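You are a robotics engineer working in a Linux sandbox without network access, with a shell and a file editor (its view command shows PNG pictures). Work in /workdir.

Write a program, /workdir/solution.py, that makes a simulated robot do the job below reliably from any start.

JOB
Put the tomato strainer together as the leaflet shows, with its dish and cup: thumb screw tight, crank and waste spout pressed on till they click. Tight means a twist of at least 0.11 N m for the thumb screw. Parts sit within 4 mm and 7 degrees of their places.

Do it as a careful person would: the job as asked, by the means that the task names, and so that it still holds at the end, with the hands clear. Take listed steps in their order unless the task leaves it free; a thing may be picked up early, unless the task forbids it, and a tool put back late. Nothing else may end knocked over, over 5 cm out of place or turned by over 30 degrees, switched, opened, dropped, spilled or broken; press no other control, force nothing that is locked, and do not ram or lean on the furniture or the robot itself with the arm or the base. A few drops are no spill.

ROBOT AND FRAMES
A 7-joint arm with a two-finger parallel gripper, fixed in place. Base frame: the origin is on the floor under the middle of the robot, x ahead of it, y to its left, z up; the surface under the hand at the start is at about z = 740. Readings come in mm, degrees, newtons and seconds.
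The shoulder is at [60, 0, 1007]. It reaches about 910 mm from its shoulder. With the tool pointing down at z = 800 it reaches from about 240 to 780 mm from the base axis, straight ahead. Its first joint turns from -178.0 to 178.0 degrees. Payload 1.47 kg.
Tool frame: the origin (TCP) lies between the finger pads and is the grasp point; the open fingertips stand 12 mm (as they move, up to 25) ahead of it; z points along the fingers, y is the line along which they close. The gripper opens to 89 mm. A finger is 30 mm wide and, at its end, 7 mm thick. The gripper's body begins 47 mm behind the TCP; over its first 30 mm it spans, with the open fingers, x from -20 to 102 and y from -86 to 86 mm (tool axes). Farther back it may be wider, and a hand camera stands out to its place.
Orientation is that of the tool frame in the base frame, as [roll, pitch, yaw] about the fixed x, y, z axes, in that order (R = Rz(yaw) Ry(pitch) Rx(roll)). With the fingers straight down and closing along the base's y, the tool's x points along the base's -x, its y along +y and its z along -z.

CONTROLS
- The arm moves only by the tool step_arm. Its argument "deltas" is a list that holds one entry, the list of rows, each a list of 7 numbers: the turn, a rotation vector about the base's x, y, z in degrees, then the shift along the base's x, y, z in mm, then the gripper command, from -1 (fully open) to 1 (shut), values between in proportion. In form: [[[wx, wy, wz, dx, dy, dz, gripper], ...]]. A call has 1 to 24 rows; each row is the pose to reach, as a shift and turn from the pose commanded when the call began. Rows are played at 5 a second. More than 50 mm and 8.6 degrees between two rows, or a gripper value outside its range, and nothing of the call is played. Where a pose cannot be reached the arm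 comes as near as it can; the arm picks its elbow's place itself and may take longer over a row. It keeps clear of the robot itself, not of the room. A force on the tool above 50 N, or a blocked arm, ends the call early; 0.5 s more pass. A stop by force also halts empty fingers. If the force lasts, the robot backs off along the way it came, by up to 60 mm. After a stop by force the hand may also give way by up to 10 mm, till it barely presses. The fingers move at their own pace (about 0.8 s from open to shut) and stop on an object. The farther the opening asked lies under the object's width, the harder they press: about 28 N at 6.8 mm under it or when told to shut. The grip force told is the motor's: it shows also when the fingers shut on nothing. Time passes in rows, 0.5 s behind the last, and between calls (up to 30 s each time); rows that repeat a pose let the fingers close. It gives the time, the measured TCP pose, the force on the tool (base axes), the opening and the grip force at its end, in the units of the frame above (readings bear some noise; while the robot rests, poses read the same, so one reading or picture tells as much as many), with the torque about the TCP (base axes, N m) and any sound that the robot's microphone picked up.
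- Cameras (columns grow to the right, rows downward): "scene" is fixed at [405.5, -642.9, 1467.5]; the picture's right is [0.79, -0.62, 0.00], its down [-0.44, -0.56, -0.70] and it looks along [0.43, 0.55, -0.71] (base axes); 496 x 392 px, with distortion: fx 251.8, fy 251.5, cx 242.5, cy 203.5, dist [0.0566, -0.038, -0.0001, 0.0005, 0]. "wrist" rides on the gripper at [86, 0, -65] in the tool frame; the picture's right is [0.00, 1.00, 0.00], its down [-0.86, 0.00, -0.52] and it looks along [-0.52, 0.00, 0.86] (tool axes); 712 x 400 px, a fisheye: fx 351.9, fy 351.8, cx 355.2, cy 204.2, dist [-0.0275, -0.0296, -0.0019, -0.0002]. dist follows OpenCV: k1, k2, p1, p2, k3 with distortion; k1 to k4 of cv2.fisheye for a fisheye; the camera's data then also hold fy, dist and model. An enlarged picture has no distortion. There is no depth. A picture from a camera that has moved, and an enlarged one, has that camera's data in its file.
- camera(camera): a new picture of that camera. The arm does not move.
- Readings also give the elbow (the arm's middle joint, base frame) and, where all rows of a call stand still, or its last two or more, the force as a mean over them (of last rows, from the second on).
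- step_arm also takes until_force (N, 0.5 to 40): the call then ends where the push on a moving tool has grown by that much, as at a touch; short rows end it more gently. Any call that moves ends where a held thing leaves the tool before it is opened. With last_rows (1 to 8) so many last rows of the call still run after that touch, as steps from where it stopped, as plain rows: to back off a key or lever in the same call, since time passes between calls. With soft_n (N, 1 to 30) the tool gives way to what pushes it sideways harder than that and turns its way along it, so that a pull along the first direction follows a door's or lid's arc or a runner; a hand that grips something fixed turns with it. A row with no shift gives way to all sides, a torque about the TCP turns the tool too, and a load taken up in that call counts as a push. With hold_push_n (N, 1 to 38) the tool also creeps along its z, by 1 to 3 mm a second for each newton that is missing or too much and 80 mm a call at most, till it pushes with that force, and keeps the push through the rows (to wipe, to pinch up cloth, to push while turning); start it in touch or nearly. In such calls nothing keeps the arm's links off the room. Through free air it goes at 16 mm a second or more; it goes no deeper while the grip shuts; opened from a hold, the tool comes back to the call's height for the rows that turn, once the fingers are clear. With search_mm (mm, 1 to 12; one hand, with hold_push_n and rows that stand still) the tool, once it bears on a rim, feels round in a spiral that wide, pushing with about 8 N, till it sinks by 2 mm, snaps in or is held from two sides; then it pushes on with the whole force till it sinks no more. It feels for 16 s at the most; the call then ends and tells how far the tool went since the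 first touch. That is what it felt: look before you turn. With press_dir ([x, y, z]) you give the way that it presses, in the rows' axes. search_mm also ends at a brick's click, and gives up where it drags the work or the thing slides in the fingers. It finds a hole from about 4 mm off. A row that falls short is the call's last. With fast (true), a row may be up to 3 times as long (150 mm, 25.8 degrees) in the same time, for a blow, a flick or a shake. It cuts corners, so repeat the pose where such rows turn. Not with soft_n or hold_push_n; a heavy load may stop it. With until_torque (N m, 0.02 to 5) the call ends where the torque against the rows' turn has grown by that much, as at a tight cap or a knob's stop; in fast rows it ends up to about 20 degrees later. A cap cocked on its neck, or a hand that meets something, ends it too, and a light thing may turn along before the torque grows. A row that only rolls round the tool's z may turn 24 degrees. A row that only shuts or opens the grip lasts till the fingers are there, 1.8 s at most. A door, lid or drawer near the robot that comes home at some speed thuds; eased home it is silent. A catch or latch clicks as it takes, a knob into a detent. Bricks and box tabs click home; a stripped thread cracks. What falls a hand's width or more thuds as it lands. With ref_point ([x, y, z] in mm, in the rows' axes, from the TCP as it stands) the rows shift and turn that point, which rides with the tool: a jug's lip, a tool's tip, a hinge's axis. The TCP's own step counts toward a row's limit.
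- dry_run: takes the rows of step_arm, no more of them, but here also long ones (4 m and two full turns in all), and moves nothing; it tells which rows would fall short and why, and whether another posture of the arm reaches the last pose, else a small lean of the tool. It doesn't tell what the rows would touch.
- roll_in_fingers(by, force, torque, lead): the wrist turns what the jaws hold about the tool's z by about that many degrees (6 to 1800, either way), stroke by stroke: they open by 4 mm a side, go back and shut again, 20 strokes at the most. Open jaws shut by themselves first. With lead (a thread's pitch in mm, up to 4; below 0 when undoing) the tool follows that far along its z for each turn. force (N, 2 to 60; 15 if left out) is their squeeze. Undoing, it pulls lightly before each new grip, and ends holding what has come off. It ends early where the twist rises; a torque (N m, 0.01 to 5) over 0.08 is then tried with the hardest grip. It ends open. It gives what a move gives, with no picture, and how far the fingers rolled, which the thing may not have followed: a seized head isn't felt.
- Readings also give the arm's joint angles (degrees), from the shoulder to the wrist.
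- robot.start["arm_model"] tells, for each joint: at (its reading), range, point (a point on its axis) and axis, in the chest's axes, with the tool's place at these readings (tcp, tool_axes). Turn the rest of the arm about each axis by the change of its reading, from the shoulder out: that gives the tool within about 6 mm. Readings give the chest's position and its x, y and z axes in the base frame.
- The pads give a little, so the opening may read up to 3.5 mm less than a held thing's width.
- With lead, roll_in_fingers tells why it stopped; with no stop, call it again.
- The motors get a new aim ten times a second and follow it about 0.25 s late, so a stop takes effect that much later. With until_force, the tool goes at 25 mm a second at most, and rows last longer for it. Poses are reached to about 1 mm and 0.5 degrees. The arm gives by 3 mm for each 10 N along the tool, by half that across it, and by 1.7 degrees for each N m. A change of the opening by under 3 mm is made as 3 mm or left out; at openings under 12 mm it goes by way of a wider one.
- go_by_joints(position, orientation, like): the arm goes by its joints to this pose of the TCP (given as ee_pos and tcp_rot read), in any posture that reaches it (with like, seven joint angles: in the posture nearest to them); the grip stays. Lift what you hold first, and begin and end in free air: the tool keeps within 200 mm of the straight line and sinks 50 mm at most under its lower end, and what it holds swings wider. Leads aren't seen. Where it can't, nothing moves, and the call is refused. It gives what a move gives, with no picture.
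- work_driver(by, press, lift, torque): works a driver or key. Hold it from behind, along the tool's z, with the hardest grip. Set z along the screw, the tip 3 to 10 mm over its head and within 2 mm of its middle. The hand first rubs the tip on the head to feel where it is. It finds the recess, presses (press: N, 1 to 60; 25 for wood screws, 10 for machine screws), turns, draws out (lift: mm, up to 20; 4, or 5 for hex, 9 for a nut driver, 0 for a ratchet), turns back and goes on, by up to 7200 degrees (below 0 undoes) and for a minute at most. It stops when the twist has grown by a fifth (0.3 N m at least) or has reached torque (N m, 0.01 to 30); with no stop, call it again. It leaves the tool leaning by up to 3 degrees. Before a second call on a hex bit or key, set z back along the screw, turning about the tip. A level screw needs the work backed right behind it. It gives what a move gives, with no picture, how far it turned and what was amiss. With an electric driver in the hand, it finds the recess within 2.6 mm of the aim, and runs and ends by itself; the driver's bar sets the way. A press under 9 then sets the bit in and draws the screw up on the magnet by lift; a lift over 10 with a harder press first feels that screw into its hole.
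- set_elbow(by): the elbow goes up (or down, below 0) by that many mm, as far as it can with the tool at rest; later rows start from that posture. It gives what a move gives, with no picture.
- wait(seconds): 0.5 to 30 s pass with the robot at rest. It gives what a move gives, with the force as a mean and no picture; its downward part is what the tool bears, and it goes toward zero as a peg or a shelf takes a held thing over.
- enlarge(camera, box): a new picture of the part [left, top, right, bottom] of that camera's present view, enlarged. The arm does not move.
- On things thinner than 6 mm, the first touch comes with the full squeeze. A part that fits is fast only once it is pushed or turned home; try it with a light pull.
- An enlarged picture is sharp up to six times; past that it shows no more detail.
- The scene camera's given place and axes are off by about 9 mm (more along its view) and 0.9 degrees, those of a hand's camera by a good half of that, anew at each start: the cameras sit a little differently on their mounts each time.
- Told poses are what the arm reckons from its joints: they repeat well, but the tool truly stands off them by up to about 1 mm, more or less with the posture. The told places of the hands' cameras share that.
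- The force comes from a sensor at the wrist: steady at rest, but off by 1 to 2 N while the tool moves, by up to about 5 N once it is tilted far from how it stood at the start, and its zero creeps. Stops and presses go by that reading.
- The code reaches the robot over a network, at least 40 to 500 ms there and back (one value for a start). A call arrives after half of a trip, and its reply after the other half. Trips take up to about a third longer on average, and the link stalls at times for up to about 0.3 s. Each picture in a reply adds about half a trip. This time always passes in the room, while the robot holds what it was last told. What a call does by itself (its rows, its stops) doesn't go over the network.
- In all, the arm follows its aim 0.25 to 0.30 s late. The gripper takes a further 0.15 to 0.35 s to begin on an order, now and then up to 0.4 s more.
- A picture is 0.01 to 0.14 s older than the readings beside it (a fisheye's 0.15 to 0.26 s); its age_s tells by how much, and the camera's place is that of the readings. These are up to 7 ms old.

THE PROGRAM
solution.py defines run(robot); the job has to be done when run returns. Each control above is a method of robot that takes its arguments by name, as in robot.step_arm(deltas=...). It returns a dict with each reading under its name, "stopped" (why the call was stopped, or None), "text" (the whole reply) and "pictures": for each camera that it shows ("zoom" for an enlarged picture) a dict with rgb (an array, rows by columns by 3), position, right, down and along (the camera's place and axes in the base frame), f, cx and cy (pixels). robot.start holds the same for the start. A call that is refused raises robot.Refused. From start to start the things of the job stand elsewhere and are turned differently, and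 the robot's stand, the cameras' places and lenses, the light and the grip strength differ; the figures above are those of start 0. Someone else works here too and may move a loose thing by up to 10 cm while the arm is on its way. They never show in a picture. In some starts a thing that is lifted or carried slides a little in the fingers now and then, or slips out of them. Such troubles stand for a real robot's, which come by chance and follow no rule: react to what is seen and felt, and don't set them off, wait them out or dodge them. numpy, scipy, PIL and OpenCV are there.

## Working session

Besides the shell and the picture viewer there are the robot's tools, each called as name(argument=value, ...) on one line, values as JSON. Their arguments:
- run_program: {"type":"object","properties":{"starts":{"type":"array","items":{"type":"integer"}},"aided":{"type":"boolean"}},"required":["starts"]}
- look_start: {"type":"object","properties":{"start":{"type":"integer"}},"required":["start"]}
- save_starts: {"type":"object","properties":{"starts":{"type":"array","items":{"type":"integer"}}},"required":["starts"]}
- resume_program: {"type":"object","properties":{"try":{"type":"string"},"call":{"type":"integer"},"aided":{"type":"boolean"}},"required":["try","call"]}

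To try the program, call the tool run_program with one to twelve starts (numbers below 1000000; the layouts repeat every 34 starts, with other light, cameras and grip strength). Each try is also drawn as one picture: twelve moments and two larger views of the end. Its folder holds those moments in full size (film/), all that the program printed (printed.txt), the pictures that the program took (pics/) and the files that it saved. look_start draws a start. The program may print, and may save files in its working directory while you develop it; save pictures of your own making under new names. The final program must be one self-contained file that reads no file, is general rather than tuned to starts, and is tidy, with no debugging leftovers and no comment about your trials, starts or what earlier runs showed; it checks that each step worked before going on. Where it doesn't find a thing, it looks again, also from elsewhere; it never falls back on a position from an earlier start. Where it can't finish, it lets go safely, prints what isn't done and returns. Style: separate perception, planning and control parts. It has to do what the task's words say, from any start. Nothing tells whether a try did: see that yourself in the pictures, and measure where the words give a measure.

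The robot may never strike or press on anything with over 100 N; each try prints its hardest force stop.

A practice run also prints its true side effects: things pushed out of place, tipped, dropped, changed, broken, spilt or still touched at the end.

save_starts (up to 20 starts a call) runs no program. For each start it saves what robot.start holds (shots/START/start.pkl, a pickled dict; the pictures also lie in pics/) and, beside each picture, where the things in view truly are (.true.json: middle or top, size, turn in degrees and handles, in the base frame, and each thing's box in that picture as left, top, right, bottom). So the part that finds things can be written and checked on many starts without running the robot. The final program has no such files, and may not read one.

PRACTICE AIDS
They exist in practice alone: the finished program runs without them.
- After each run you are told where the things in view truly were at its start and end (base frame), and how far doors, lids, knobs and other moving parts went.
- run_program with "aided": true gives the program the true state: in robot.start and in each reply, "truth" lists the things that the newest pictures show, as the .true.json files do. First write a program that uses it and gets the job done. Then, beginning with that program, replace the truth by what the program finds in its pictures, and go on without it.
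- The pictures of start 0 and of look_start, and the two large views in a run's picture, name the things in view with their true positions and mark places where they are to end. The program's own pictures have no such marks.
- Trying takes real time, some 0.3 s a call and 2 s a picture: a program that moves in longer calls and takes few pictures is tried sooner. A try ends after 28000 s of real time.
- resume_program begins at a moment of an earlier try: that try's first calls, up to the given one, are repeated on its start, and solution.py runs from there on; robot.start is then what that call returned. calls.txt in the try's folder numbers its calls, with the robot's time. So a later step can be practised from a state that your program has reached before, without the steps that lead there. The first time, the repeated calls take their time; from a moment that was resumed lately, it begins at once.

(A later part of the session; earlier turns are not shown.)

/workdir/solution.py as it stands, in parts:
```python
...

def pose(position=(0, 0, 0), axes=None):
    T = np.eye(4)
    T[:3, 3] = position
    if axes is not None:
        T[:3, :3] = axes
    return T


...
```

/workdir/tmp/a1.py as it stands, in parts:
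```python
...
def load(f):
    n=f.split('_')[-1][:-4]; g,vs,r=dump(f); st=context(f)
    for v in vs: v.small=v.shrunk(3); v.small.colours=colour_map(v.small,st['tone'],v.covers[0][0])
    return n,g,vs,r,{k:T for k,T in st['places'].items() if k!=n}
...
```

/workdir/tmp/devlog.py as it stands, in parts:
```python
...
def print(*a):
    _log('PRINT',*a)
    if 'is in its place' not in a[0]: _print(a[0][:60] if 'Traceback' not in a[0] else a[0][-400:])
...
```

View /workdir/tmp/ends064.png

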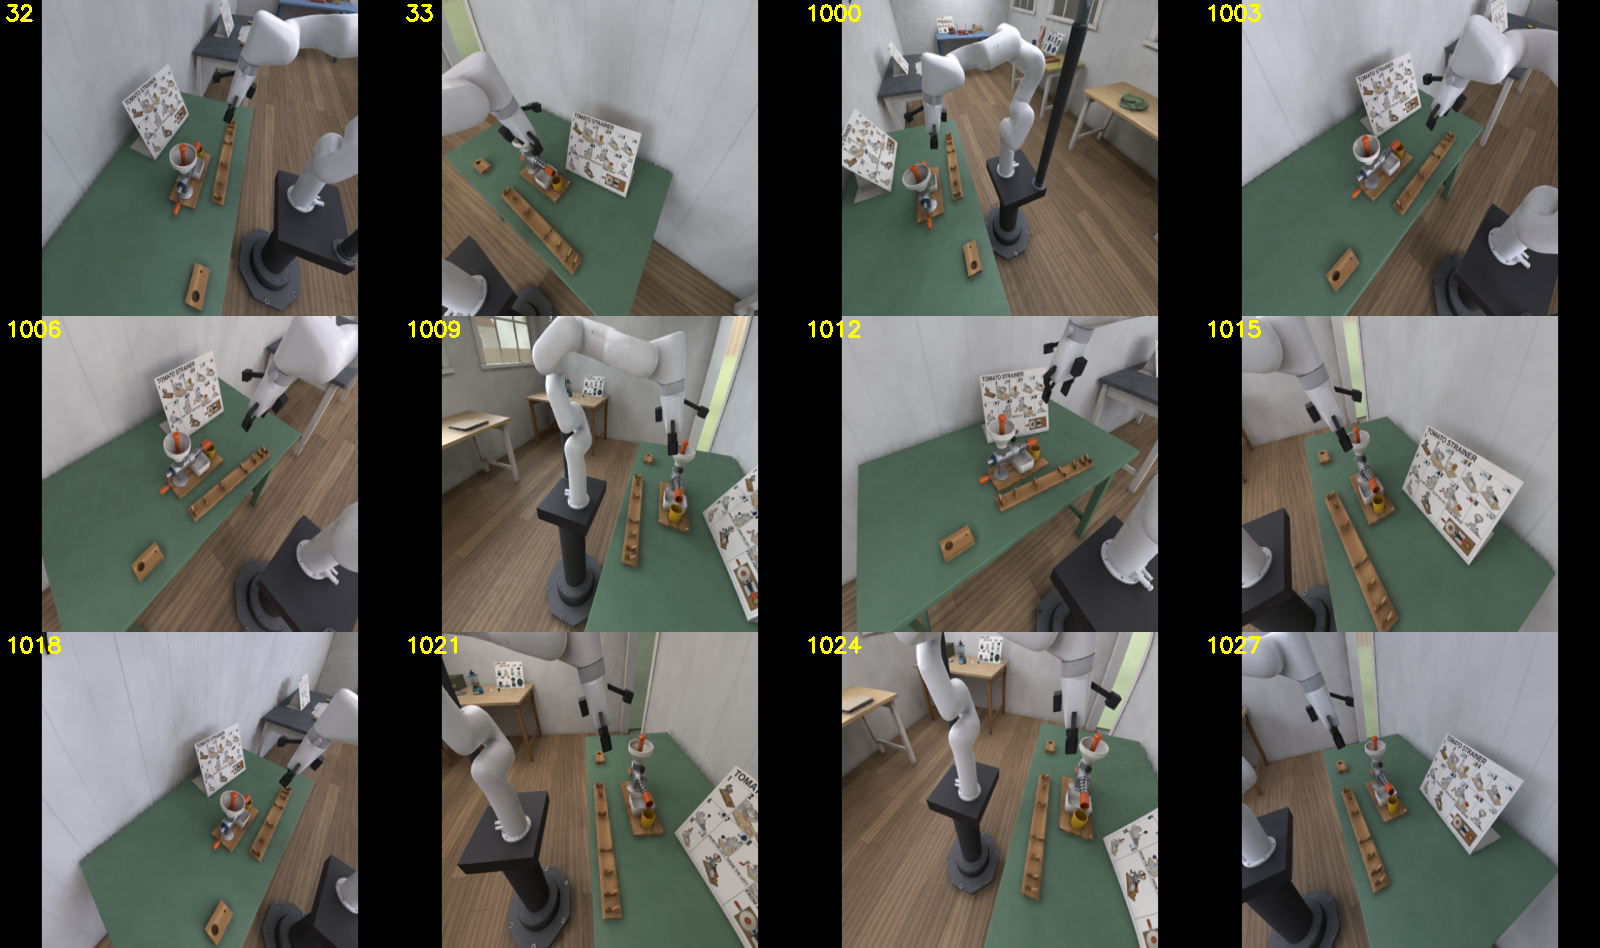

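View /workdir/tmp/bush064.png

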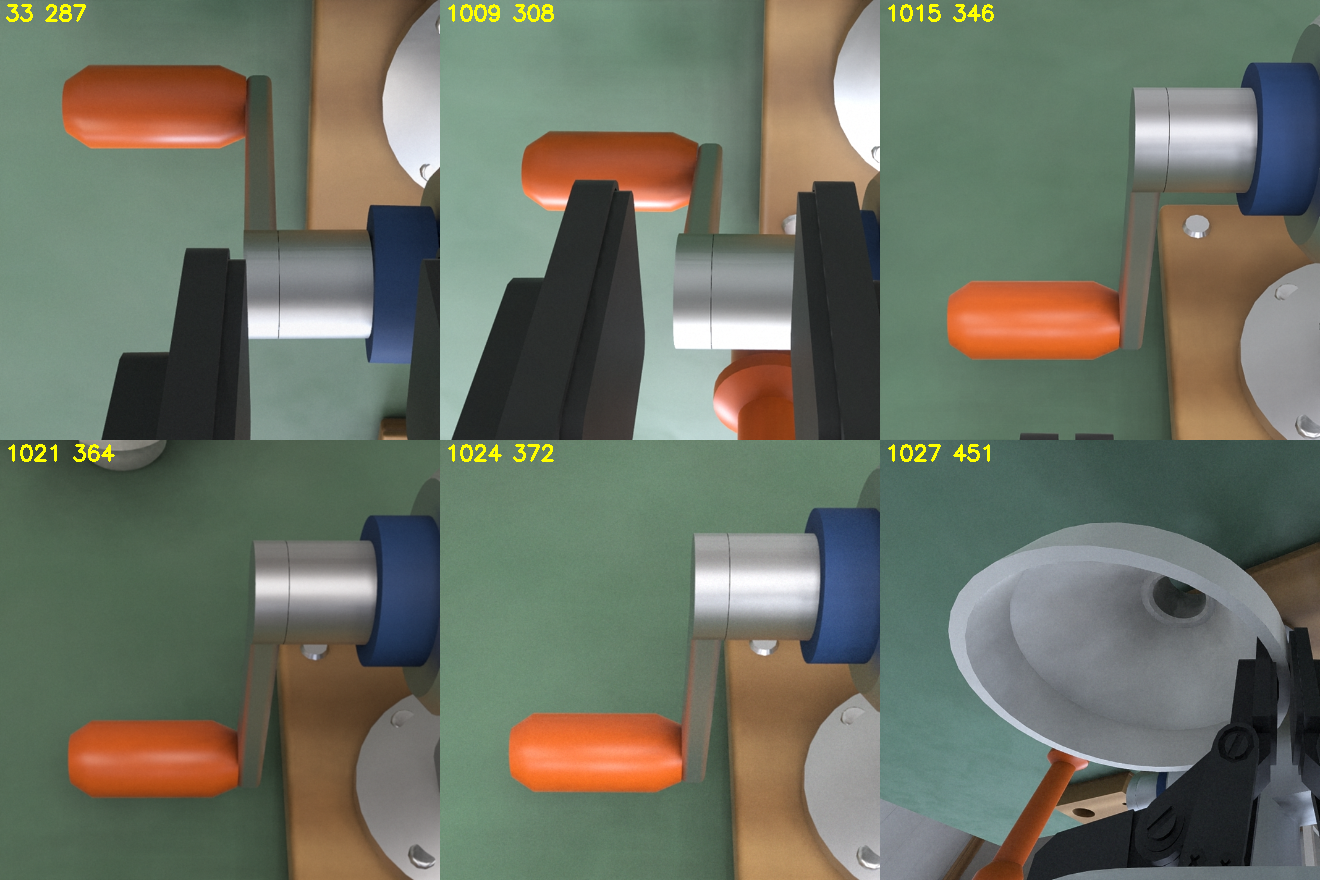

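run_program(starts=[1030,1033,1036,1039,1042,1045,1048,1051,1054,1057,1060,1063])

```text
start 1030: the program ran to its end; ended at 995 s after 399 calls; force stops 0; side effects: none; picture: runs/065_start1030/film.png
truly, at the start (base frame, mm): pulp dish middle [485.0, -432.0, 761.0], turned 163.0 degrees; skins cup middle [507.0, -213.0, 766.0], turned 166.0 degrees; strainer auger middle [360.0, 25.0, 787.0], turned -88.0 degrees; strainer screen middle [367.0, -188.0, 786.0], turned -88.0 degrees; shaft bushing middle [354.0, 183.0, 786.0], turned -88.0 degrees; strainer hopper middle [694.0, 387.0, 784.0], turned -4.0 degrees; strainer plunger middle [569.0, 303.0, 804.0], turned 5.0 degrees; thumb screw middle [498.0, 562.0, 752.0], turned 89.0 degrees; strainer crank middle [393.0, 298.0, 751.0], turned -159.0 degrees; waste spout middle [371.0, -313.0, 786.0], turned -115.0 degrees; drying rest middle [363.0, -71.0, 763.0], turned -88.0 degrees; tomato strainer leaflet middle [755.0, -367.0, 873.0], turned -76.0 degrees
truly, at the end (base frame, mm): pulp dish middle [571.0, -4.0, 775.0], turned 90.0 degrees; skins cup middle [571.0, -92.0, 780.0], turned 109.0 degrees; strainer screen middle [570.0, 13.0, 844.0], turned 171.0 degrees; shaft bushing middle [570.0, 161.0, 844.0], turned 81.0 degrees; strainer hopper middle [570.0, 121.0, 923.0], turned -97.0 degrees; strainer plunger middle [571.0, 120.0, 941.0], turned -6.0 degrees; thumb screw middle [570.0, 57.0, 888.0], turned -89.0 degrees; strainer crank middle [570.0, 208.0, 810.0], turned 2.0 degrees; waste spout middle [570.0, -55.0, 843.0], turned 134.0 degrees; drying rest middle [363.0, -71.0, 763.0], turned -88.0 degrees
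The dish is in its place.
The cup is in its place.
The auger is in its place.
The screen is in its place.
The screw is in its place.
Trouble with the bushing: the arm finds no way.
Trouble with the bushing: the arm finds no way.
The bushing is in its place.
Trouble with the crank: the plunger is in the way.
The crank is in its place.
The spout is in its place.
The hopper is in its place.
The plunger is in its place.
The strainer is put together.

start 1033: the program ran to its end; ended at 843 s after 370 calls; force stops 0; side effects: none; picture: runs/065_start1033/film.png
truly, at the start (base frame, mm): pulp dish middle [609.0, -225.0, 761.0], turned -85.0 degrees; skins cup middle [672.0, -110.0, 766.0], turned -4.0 degrees; strainer auger middle [430.0, 223.0, 787.0], turned -93.0 degrees; strainer screen middle [418.0, 10.0, 786.0], turned -93.0 degrees; shaft bushing middle [439.0, 381.0, 786.0], turned -93.0 degrees; strainer hopper middle [628.0, 544.0, 784.0], turned -115.0 degrees; strainer plunger middle [405.0, 641.0, 808.0], turned -92.0 degrees; thumb screw middle [400.0, 743.0, 752.0], turned -55.0 degrees; strainer crank middle [451.0, 476.0, 751.0], turned -159.0 degrees; waste spout middle [411.0, -114.0, 786.0], turned -120.0 degrees; drying rest middle [425.0, 128.0, 763.0], turned -93.0 degrees
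truly, at the end (base frame, mm): pulp dish middle [569.0, 196.0, 775.0], turned -90.0 degrees; skins cup middle [571.0, 108.0, 780.0], turned 91.0 degrees; strainer screen middle [570.0, 213.0, 844.0], turned 169.0 degrees; shaft bushing middle [570.0, 361.0, 844.0], turned 2.0 degrees; strainer hopper middle [571.0, 320.0, 923.0], turned -110.0 degrees; strainer plunger middle [571.0, 320.0, 941.0], turned -104.0 degrees; thumb screw middle [570.0, 257.0, 888.0], turned -13.0 degrees; strainer crank middle [570.0, 408.0, 810.0], turned 1.0 degrees; waste spout middle [571.0, 145.0, 843.0], turned 147.0 degrees; drying rest middle [425.0, 128.0, 763.0], turned -93.0 degrees
The dish is in its place.
The cup is in its place.
The auger is in its place.
The screen is in its place.
Trouble with the screw: the plunger is in the way.
The screw is in its place.
The bushing is in its place.
The crank is in its place.
The spout is in its place.
The hopper is in its place.
The plunger is in its place.
The strainer is put together.

start 1036: the program ran to its end; ended at 857 s after 396 calls; force stops 0; side effects: none; picture: runs/065_start1036/film.png
truly, at the start (base frame, mm): pulp dish middle [616.0, -339.0, 761.0], turned 175.0 degrees; skins cup middle [507.0, -299.0, 766.0], turned 35.0 degrees; strainer auger middle [411.0, 21.0, 787.0], turned -92.0 degrees; strainer screen middle [403.0, -192.0, 786.0], turned -92.0 degrees; shaft bushing middle [417.0, 179.0, 786.0], turned -92.0 degrees; strainer hopper middle [658.0, 279.0, 784.0], turned -48.0 degrees; strainer plunger middle [524.0, 313.0, 804.0], turned 25.0 degrees; thumb screw middle [493.0, 398.0, 752.0], turned -29.0 degrees; strainer crank middle [384.0, 287.0, 751.0], turned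 169.0 degrees; waste spout middle [399.0, -317.0, 786.0], turned -119.0 degrees; peg block middle [400.0, 472.0, 752.0], turned -90.0 degrees
truly, at the end (base frame, mm): pulp dish middle [570.0, 46.0, 775.0], turned 90.0 degrees; skins cup middle [571.0, -42.0, 780.0], turned 34.0 degrees; strainer screen middle [570.0, 63.0, 844.0], turned 171.0 degrees; strainer hopper middle [570.0, 170.0, 923.0], turned 71.0 degrees; strainer plunger middle [569.0, 171.0, 941.0], turned 84.0 degrees; thumb screw middle [570.0, 107.0, 888.0], turned -57.0 degrees; strainer crank middle [570.0, 258.0, 810.0], turned -1.0 degrees; waste spout middle [570.0, -5.0, 843.0], turned 131.0 degrees; drying rest middle [407.0, -74.0, 763.0], turned -92.0 degrees; tomato strainer leaflet middle [816.0, -105.0, 873.0], turned -88.0 degrees
The dish is in its place.
The cup is in its place.
The auger is in its place.
The screen is in its place.
Trouble with the screw: the screw is not where it was.
The screw is in its place.
The bushing is in its place.
The crank is in its place.
The spout is in its place.
The hopper is in its place.
The plunger is in its place.
The strainer is put together.

start 1039: the program ran to its end; ended at 880 s after 345 calls; force stops 0; side effects: none; picture: runs/065_start1039/film.png
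truly, at the start (base frame, mm): pulp dish middle [635.0, -181.0, 761.0], turned 25.0 degrees; skins cup middle [675.0, 191.0, 766.0], turned -88.0 degrees; strainer auger middle [408.0, 87.0, 787.0], turned -88.0 degrees; strainer screen middle [417.0, -126.0, 786.0], turned -88.0 degrees; shaft bushing middle [402.0, 245.0, 786.0], turned -88.0 degrees; strainer hopper middle [705.0, 535.0, 784.0], turned -105.0 degrees; strainer plunger middle [544.0, 617.0, 804.0], turned 33.0 degrees; thumb screw middle [499.0, 427.0, 752.0], turned -177.0 degrees; strainer crank middle [386.0, 340.0, 751.0], turned 167.0 degrees; waste spout middle [422.0, -251.0, 786.0], turned -114.0 degrees; drying rest middle [412.0, -9.0, 763.0], turned -88.0 degrees
truly, at the end (base frame, mm): pulp dish middle [570.0, 96.0, 775.0], turned -90.0 degrees; skins cup middle [570.0, 9.0, 780.0], turned -23.0 degrees; strainer screen middle [570.0, 113.0, 844.0], turned 170.0 degrees; shaft bushing middle [570.0, 261.0, 844.0], turned 1.0 degrees; strainer hopper middle [570.0, 220.0, 923.0], turned -105.0 degrees; strainer plunger middle [570.0, 220.0, 941.0], turned -13.0 degrees; thumb screw middle [570.0, 157.0, 888.0], turned -57.0 degrees; strainer crank middle [570.0, 308.0, 810.0], turned 2.0 degrees; waste spout middle [570.0, 45.0, 844.0], turned 156.0 degrees; drying rest middle [412.0, -9.0, 763.0], turned -88.0 degrees
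The dish is in its place.
The cup is in its place.
The auger is in its place.
The screen is in its place.
The screw is in its place.
The bushing is in its place.
The crank is in its place.
The spout is in its place.
The hopper is in its place.
The plunger is in its place.
The strainer is put together.

start 1042: the program ran to its end; ended at 981 s after 385 calls; force stops 0; side effects: none; picture: runs/065_start1042/film.png
truly, at the start (base frame, mm): pulp dish middle [691.0, -155.0, 761.0], turned -7.0 degrees; skins cup middle [583.0, -217.0, 766.0], turned -43.0 degrees; strainer auger middle [440.0, 144.0, 787.0], turned -96.0 degrees; strainer screen middle [417.0, -68.0, 786.0], turned -96.0 degrees; shaft bushing middle [457.0, 301.0, 786.0], turned -96.0 degrees; strainer hopper middle [625.0, 509.0, 784.0], turned 170.0 degrees; strainer plunger middle [560.0, 401.0, 804.0], turned -76.0 degrees; thumb screw middle [652.0, 351.0, 752.0], turned -106.0 degrees; strainer crank middle [475.0, 408.0, 751.0], turned -180.0 degrees; waste spout middle [403.0, -193.0, 786.0], turned -123.0 degrees
truly, at the end (base frame, mm): pulp dish middle [620.0, 146.0, 775.0], turned -90.0 degrees; skins cup middle [621.0, 58.0, 780.0], turned 76.0 degrees; strainer screen middle [620.0, 163.0, 844.0], turned 169.0 degrees; shaft bushing middle [620.0, 311.0, 844.0], turned 1.0 degrees; strainer hopper middle [620.0, 270.0, 923.0], turned 163.0 degrees; strainer plunger middle [620.0, 270.0, 941.0], turned -108.0 degrees; thumb screw middle [620.0, 207.0, 888.0], turned -168.0 degrees; strainer crank middle [621.0, 358.0, 810.0], turned 178.0 degrees; waste spout middle [620.0, 95.0, 844.0], turned 132.0 degrees; drying rest middle [429.0, 48.0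, 763.0], turned -96.0 degrees
The dish is in its place.
The cup is in its place.
The auger is in its place.
The screen is in its place.
The screw is in its place.
The bushing is in its place.
The crank is in its place.
The spout is in its place.
The hopper is in its place.
The plunger is in its place.
The strainer is put together.

start 1045: the program ran to its end; ended at 852 s after 359 calls; force stops 0; side effects: none; picture: runs/065_start1045/film.png
truly, at the start (base frame, mm): pulp dish middle [634.0, -264.0, 761.0], turned 72.0 degrees; skins cup middle [615.0, -144.0, 766.0], turned -133.0 degrees; strainer auger middle [431.0, 108.0, 787.0], turned -95.0 degrees; strainer screen middle [413.0, -105.0, 786.0], turned -95.0 degrees; shaft bushing middle [445.0, 265.0, 786.0], turned -95.0 degrees; strainer hopper middle [794.0, 413.0, 784.0], turned -21.0 degrees; strainer plunger middle [540.0, 563.0, 804.0], turned -13.0 degrees; thumb screw middle [471.0, 430.0, 752.0], turned 4.0 degrees; strainer crank middle [573.0, 411.0, 751.0], turned -163.0 degrees; waste spout middle [402.0, -229.0, 786.0], turned -121.0 degrees; drying rest middle [423.0, 12.0, 763.0], turned -95.0 degrees
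truly, at the end (base frame, mm): pulp dish middle [620.0, 146.0, 775.0], turned 89.0 degrees; skins cup middle [621.0, 58.0, 780.0], turned -46.0 degrees; strainer screen middle [620.0, 163.0, 844.0], turned 170.0 degrees; shaft bushing middle [621.0, 311.0, 844.0], turned 1.0 degrees; strainer hopper middle [620.0, 270.0, 923.0], turned -32.0 degrees; strainer plunger middle [619.0, 270.0, 941.0], turned -34.0 degrees; thumb screw middle [620.0, 207.0, 888.0], turned -74.0 degrees; strainer crank middle [621.0, 358.0, 810.0], turned 179.0 degrees; waste spout middle [620.0, 95.0, 844.0], turned 99.0 degrees; drying rest middle [423.0, 13.0, 763.0], turned -95.0 degrees
The dish is in its place.
Trouble with the cup: the cup is not where it was.
The cup is in its place.
The auger is in its place.
The screen is in its place.
The screw is in its place.
The bushing is in its place.
The crank is in its place.
The spout is in its place.
The hopper is in its place.
The plunger is in its place.
The strainer is put together.

start 1048: the program ran to its end; ended at 962 s after 428 calls; force stops 0; side effects: none; picture: runs/065_start1048/film.png
truly, at the start (base frame, mm): pulp dish middle [540.0, -180.0, 761.0], turned 55.0 degrees; skins cup middle [530.0, -390.0, 766.0], turned 86.0 degrees; strainer auger middle [399.0, 139.0, 787.0], turned -88.0 degrees; strainer screen middle [409.0, -74.0, 786.0], turned -87.0 degrees; shaft bushing middle [392.0, 297.0, 786.0], turned -88.0 degrees; strainer hopper middle [588.0, 428.0, 784.0], turned -149.0 degrees; strainer plunger middle [651.0, 559.0, 804.0], turned -93.0 degrees; thumb screw middle [408.0, 636.0, 752.0], turned -167.0 degrees; strainer crank middle [372.0, 395.0, 751.0], turned 171.0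 degrees; waste spout middle [414.0, -199.0, 786.0], turned -114.0 degrees; drying rest middle [404.0, 43.0, 763.0], turned -87.0 degrees; peg block middle [400.0, 522.0, 752.0], turned -90.0 degrees
truly, at the end (base frame, mm): pulp dish middle [570.0, 96.0, 775.0], turned 89.0 degrees; skins cup middle [571.0, 8.0, 780.0], turned -179.0 degrees; strainer screen middle [570.0, 113.0, 844.0], turned 171.0 degrees; strainer hopper middle [570.0, 220.0, 923.0], turned -147.0 degrees; strainer plunger middle [570.0, 220.0, 941.0], turned -97.0 degrees; thumb screw middle [570.0, 157.0, 888.0], turned -60.0 degrees; waste spout middle [570.0, 45.0, 843.0], turned 111.0 degrees; drying rest middle [403.0, 43.0, 763.0], turned -87.0 degrees
The dish is in its place.
The cup is in its place.
The auger is in its place.
The screen is in its place.
The screw is in its place.
Trouble with the hopper: the fingers missed the hopper.
The bushing is in its place.
The crank is in its place.
The spout is in its place.
The hopper is in its place.
The plunger is in its place.
The strainer is put together.

start 1051: the program ran to its end; ended at 803 s after 360 calls; force stops 0; side effects: none; picture: runs/065_start1051/film.png
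truly, at the start (base frame, mm): pulp dish middle [651.0, -304.0, 761.0], turned -80.0 degrees; skins cup middle [530.0, -208.0, 766.0], turned -91.0 degrees; strainer auger middle [428.0, -39.0, 787.0], turned -86.0 degrees; strainer screen middle [443.0, -252.0, 786.0], turned -86.0 degrees; shaft bushing middle [416.0, 118.0, 786.0], turned -86.0 degrees; strainer hopper middle [648.0, 317.0, 784.0], turned -136.0 degrees; strainer plunger middle [511.0, 581.0, 804.0], turned -9.0 degrees; thumb screw middle [592.0, 460.0, 752.0], turned -87.0 degrees; strainer crank middle [485.0, 294.0, 751.0], turned -164.0 degrees; waste spout middle [452.0, -377.0, 786.0], turned -112.0 degrees; peg block middle [450.0, 422.0, 752.0], turned -90.0 degrees
truly, at the end (base frame, mm): pulp dish middle [619.0, -4.0, 775.0], turned -90.0 degrees; skins cup middle [620.0, -92.0, 780.0], turned -157.0 degrees; strainer screen middle [620.0, 13.0, 844.0], turned 168.0 degrees; strainer hopper middle [620.0, 119.0, 923.0], turned -124.0 degrees; strainer plunger middle [620.0, 119.0, 941.0], turned -45.0 degrees; thumb screw middle [620.0, 57.0, 888.0], turned -117.0 degrees; strainer crank middle [621.0, 208.0, 810.0], turned 179.0 degrees; waste spout middle [620.0, -55.0, 844.0], turned 164.0 degrees; drying rest middle [435.0, -135.0, 763.0], turned -86.0 degrees
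The dish is in its place.
The cup is in its place.
The auger is in its place.
The screen is in its place.
The screw is in its place.
The bushing is in its place.
The crank is in its place.
The spout is in its place.
The hopper is in its place.
The plunger is in its place.
The strainer is put together.

start 1054: the program ran to its end; ended at 816 s after 379 calls; force stops 0; side effects: none; picture: runs/065_start1054/film.png
truly, at the start (base frame, mm): pulp dish middle [632.0, -317.0, 761.0], turned -166.0 degrees; skins cup middle [684.0, -180.0, 766.0], turned 142.0 degrees; strainer auger middle [467.0, 24.0, 787.0], turned -84.0 degrees; strainer screen middle [488.0, -189.0, 786.0], turned -84.0 degrees; shaft bushing middle [451.0, 181.0, 786.0], turned -84.0 degrees; strainer hopper middle [690.0, 401.0, 784.0], turned 4.0 degrees; strainer plunger middle [647.0, 278.0, 804.0], turned 173.0 degrees; thumb screw middle [529.0, 582.0, 752.0], turned -28.0 degrees; strainer crank middle [482.0, 343.0, 751.0], turned -173.0 degrees; waste spout middle [500.0, -313.0, 786.0], turned -111.0 degrees; peg block middle [500.0, 472.0, 752.0], turned -90.0 degrees
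truly, at the end (base frame, mm): pulp dish middle [670.0, 46.0, 775.0], turned -90.0 degrees; skins cup middle [670.0, -42.0, 780.0], turned 79.0 degrees; strainer screen middle [670.0, 63.0, 844.0], turned 13.0 degrees; shaft bushing middle [670.0, 211.0, 844.0], turned 0.0 degrees; strainer hopper middle [671.0, 170.0, 923.0], turned -56.0 degrees; strainer plunger middle [672.0, 170.0, 941.0], turned 163.0 degrees; thumb screw middle [670.0, 107.0, 888.0], turned -64.0 degrees; strainer crank middle [671.0, 258.0, 810.0], turned 170.0 degrees; waste spout middle [670.0, -5.0, 844.0], turned 22.0 degrees; drying rest middle [477.0, -72.0, 763.0], turned -84.0 degrees
The dish is in its place.
The cup is in its place.
The auger is in its place.
The screen is in its place.
The screw is in its place.
The bushing is in its place.
The crank is in its place.
The spout is in its place.
The hopper is in its place.
The plunger is in its place.
The strainer is put together.

start 1057: the program ran to its end; ended at 986 s after 492 calls; force stops 0; side effects: none; picture: runs/065_start1057/film.png
truly, at the start (base frame, mm): pulp dish middle [537.0, -316.0, 761.0], turned -171.0 degrees; skins cup middle [656.0, 27.0, 766.0], turned -140.0 degrees; strainer auger middle [362.0, 73.0, 787.0], turned -91.0 degrees; strainer screen middle [359.0, -140.0, 786.0], turned -91.0 degrees; shaft bushing middle [364.0, 231.0, 786.0], turned -91.0 degrees; strainer hopper middle [715.0, 408.0, 784.0], turned -155.0 degrees; strainer plunger middle [574.0, 368.0, 804.0], turned -11.0 degrees; thumb screw middle [534.0, 543.0, 752.0], turned -147.0 degrees; strainer crank middle [478.0, 346.0, 751.0], turned -165.0 degrees; waste spout middle [357.0, -265.0, 786.0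], turned -117.0 degrees; peg block middle [350.0, 522.0, 752.0], turned -90.0 degrees
truly, at the end (base frame, mm): pulp dish middle [521.0, 95.0, 775.0], turned 90.0 degrees; skins cup middle [520.0, 8.0, 780.0], turned 166.0 degrees; strainer screen middle [520.0, 112.0, 844.0], turned 0.0 degrees; shaft bushing middle [520.0, 261.0, 844.0], turned 153.0 degrees; strainer hopper middle [521.0, 220.0, 923.0], turned -173.0 degrees; strainer plunger middle [521.0, 220.0, 941.0], turned -6.0 degrees; thumb screw middle [520.0, 157.0, 888.0], turned -61.0 degrees; strainer crank middle [521.0, 308.0, 810.0], turned 179.0 degrees; waste spout middle [520.0, 44.0, 844.0], turned 0.0 degrees; drying rest middle [361.0, -23.0, 763.0], turned -91.0 degrees
The dish is in its place.
The cup is in its place.
The auger is in its place.
The screen is in its place.
The screw is in its place.
The bushing is in its place.
The crank is in its place.
The spout is in its place.
The hopper is in its place.
The plunger is in its place.
The strainer is put together.

start 1060: the program ran to its end; ended at 808 s after 367 calls; force stops 0; side effects: none; picture: runs/065_start1060/film.png
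truly, at the start (base frame, mm): pulp dish middle [575.0, -250.0, 761.0], turned -116.0 degrees; skins cup middle [597.0, -386.0, 766.0], turned 85.0 degrees; strainer auger middle [425.0, 5.0, 787.0], turned -87.0 degrees; strainer screen middle [435.0, -208.0, 786.0], turned -87.0 degrees; shaft bushing middle [418.0, 163.0, 786.0], turned -87.0 degrees; strainer hopper middle [720.0, 319.0, 784.0], turned 116.0 degrees; strainer plunger middle [459.0, 578.0, 804.0], turned 50.0 degrees; thumb screw middle [531.0, 188.0, 752.0], turned 20.0 degrees; strainer crank middle [561.0, 295.0, 751.0], turned 173.0 degrees; waste spout middle [441.0, -333.0, 786.0], turned -114.0 degrees; drying rest middle [430.0, -91.0, 763.0], turned -87.0 degrees
truly, at the end (base frame, mm): pulp dish middle [620.0, -4.0, 775.0], turned -90.0 degrees; skins cup middle [620.0, -92.0, 780.0], turned 54.0 degrees; strainer screen middle [620.0, 13.0, 844.0], turned 171.0 degrees; strainer hopper middle [620.0, 119.0, 923.0], turned -145.0 degrees; strainer plunger middle [621.0, 120.0, 941.0], turned 26.0 degrees; thumb screw middle [620.0, 57.0, 888.0], turned -75.0 degrees; waste spout middle [620.0, -55.0, 843.0], turned 157.0 degrees; drying rest middle [429.0, -91.0, 763.0], turned -87.0 degrees
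The dish is in its place.
The cup is in its place.
The auger is in its place.
The screen is in its place.
The screw is in its place.
The bushing is in its place.
The crank is in its place.
The spout is in its place.
The hopper is in its place.
The plunger is in its place.
The strainer is put together.

start 1063: the program ran to its end; ended at 914 s after 353 calls; force stops 0; side effects: none; picture: runs/065_start1063/film.png
truly, at the start (base frame, mm): pulp dish middle [570.0, -246.0, 761.0], turned -171.0 degrees; skins cup middle [566.0, -93.0, 766.0], turned 97.0 degrees; strainer auger middle [387.0, 48.0, 787.0], turned -94.0 degrees; strainer screen middle [371.0, -165.0, 786.0], turned -94.0 degrees; shaft bushing middle [399.0, 205.0, 786.0], turned -94.0 degrees; strainer hopper middle [673.0, 246.0, 784.0], turned 113.0 degrees; strainer plunger middle [525.0, 551.0, 804.0], turned -85.0 degrees; thumb screw middle [551.0, 451.0, 752.0], turned -69.0 degrees; strainer crank middle [508.0, 359.0, 751.0], turned 149.0 degrees; waste spout middle [362.0, -290.0, 786.0], turned -121.0 degrees; peg block middle [400.0, 522.0, 752.0], turned -90.0 degrees; drying rest middle [380.0, -48.0, 763.0], turned -94.0 degrees
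truly, at the end (base frame, mm): pulp dish middle [570.0, 96.0, 775.0], turned 90.0 degrees; skins cup middle [571.0, 8.0, 780.0], turned 57.0 degrees; strainer screen middle [570.0, 113.0, 844.0], turned 170.0 degrees; strainer hopper middle [570.0, 220.0, 923.0], turned 59.0 degrees; strainer plunger middle [570.0, 219.0, 941.0], turned -58.0 degrees; thumb screw middle [570.0, 157.0, 888.0], turned -177.0 degrees; strainer crank middle [569.0, 308.0, 810.0], turned 0.0 degrees; waste spout middle [570.0, 45.0, 844.0], turned 141.0 degrees; drying rest middle [380.0, -48.0, 763.0], turned -94.0 degrees
The dish is in its place.
The cup is in its place.
The auger is in its place.
The screen is in its place.
The screw is in its place.
The bushing is in its place.
The crank is in its place.
The spout is in its place.
The hopper is in its place.
The plunger is in its place.
The strainer is put together.
```

```bash
cd /workdir; cmp runs/065_start1063/solution.py solution.py && echo "same file"; python3 - <<'EOF'
import glob,cv2,numpy as np,json
S=list(range(1030,1064,3))
ims=[]
for s in S:
    f=sorted(glob.glob(f'runs/065_start{s}/film/*.png'))[-1]; im=cv2.imread(f)
    im=cv2.resize(im,(400,316),interpolation=cv2.INTER_AREA); cv2.putText(im,str(s),(5,20),0,0.7,(0,255,255),2); ims.append(im)
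cv2.imwrite('tmp/ends065.png',np.vstack([np.hstack(ims[i:i+4]) for i in (0,4,8)]))
T={1036:(570,170),1048:(570,220),1051:(620,120),1060:(620,120),1063:(570,220),1030:(570,120)}
ims=[]
for s,(x,y) in T.items():
    best=None
    for f in sorted(glob.glob(f'runs/065_start{s}/pics/*_zoom.json')):
        c=json.load(open(f)); im=cv2.imread(f[:-4]+'png'); h,w=im.shape[:2]
        def px(p):
            d=np.array(p)-c['position']; z=d@c['along']; return c['cx']+c['f']*(d@c['right'])/z, c['cy']+c['f']*(d@c['down'])/z, z
        u,v,z=px((x,y+55,844)); u2,v2,z2=px((x,y+88,810))
        if z>0 and 0.05*w<u<0.95*w and 0.05*h<v<0.95*h and abs(u2/w-.5)<.12 and abs(v2/h-.5)<.15 and c['f']/z2*100>0.45*w: best=f,im
    if best is None: print(s,'none'); continue
    im=best[1]; k=440/max(im.shape[:2]); im=cv2.resize(im,None,fx=k,fy=k); pad=np.zeros((440,440,3),np.uint8); pad[:im.shape[0],:im.shape[1]]=im
    cv2.putText(pad,f'{s} {best[0][-13:-10]}',(5,20),0,0.7,(0,255,255),2); ims.append(pad)
while len(ims)<6: ims.append(np.zeros((440,440,3),np.uint8))
cv2.imwrite('tmp/bush065.png',np.vstack([np.hstack(ims[i:i+3]) for i in (0,3)]))
EOF
```

```text
same file
```

View /workdir/tmp/ends065.png

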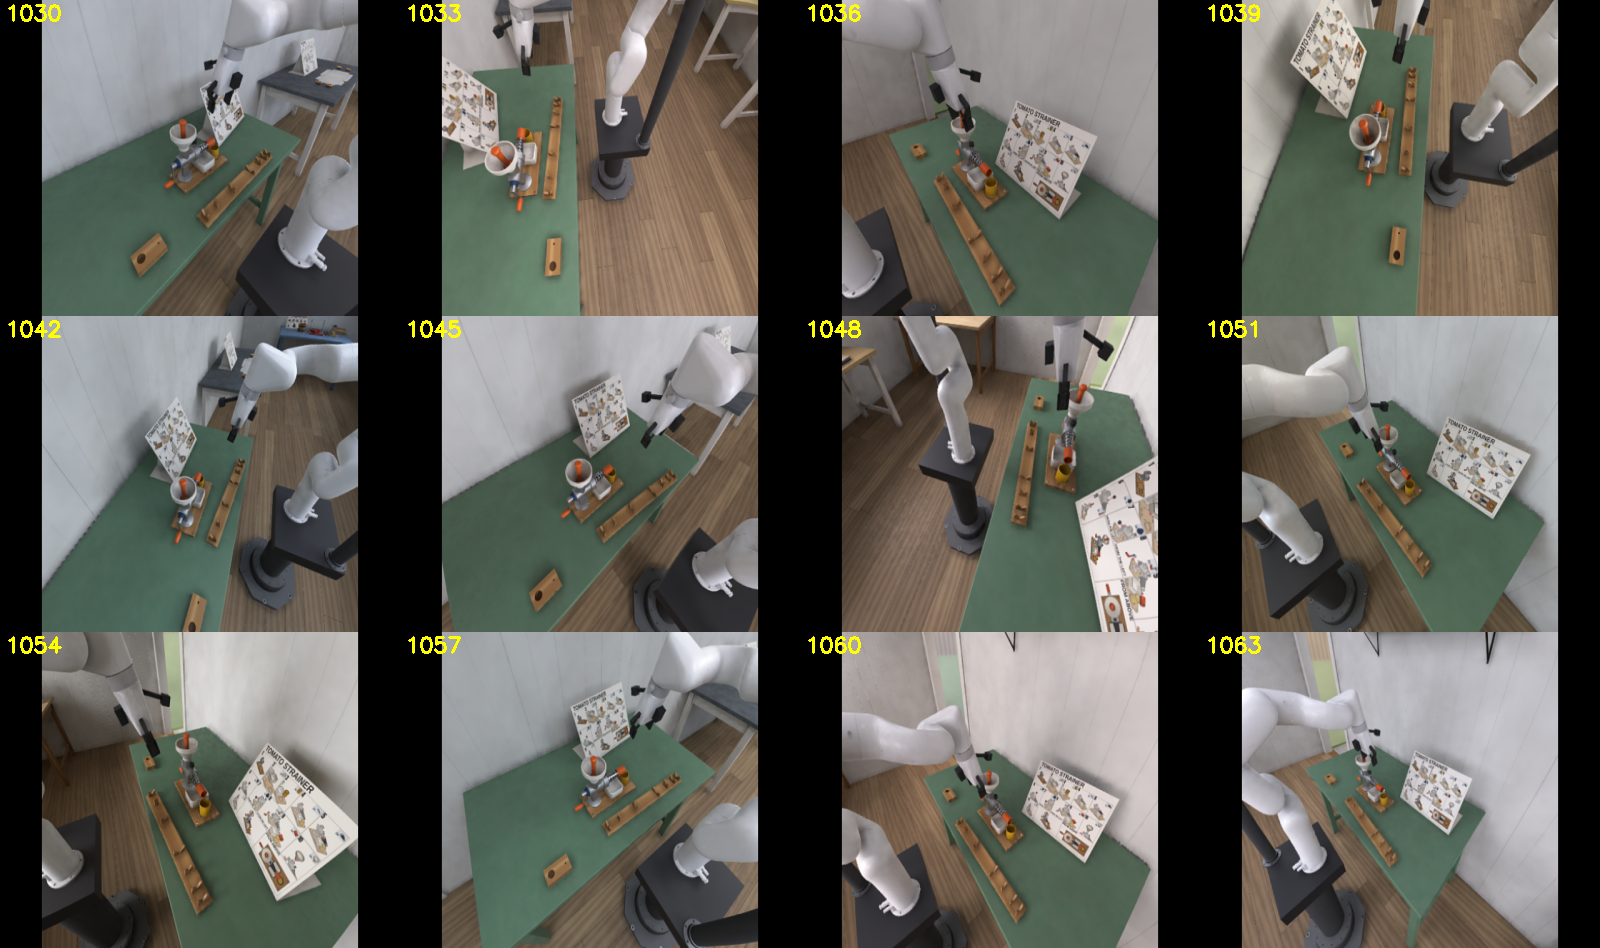

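View /workdir/tmp/bush065.png

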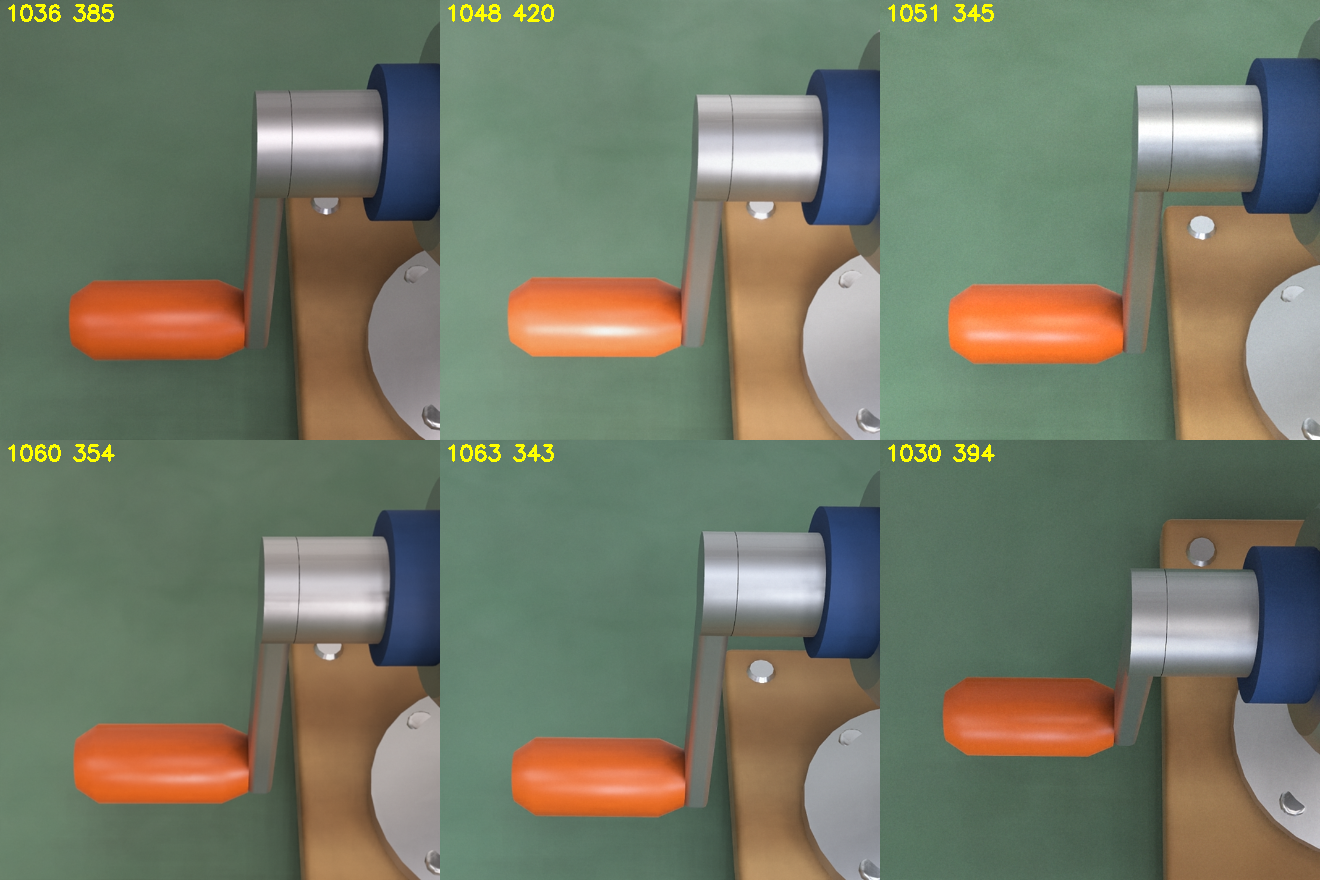

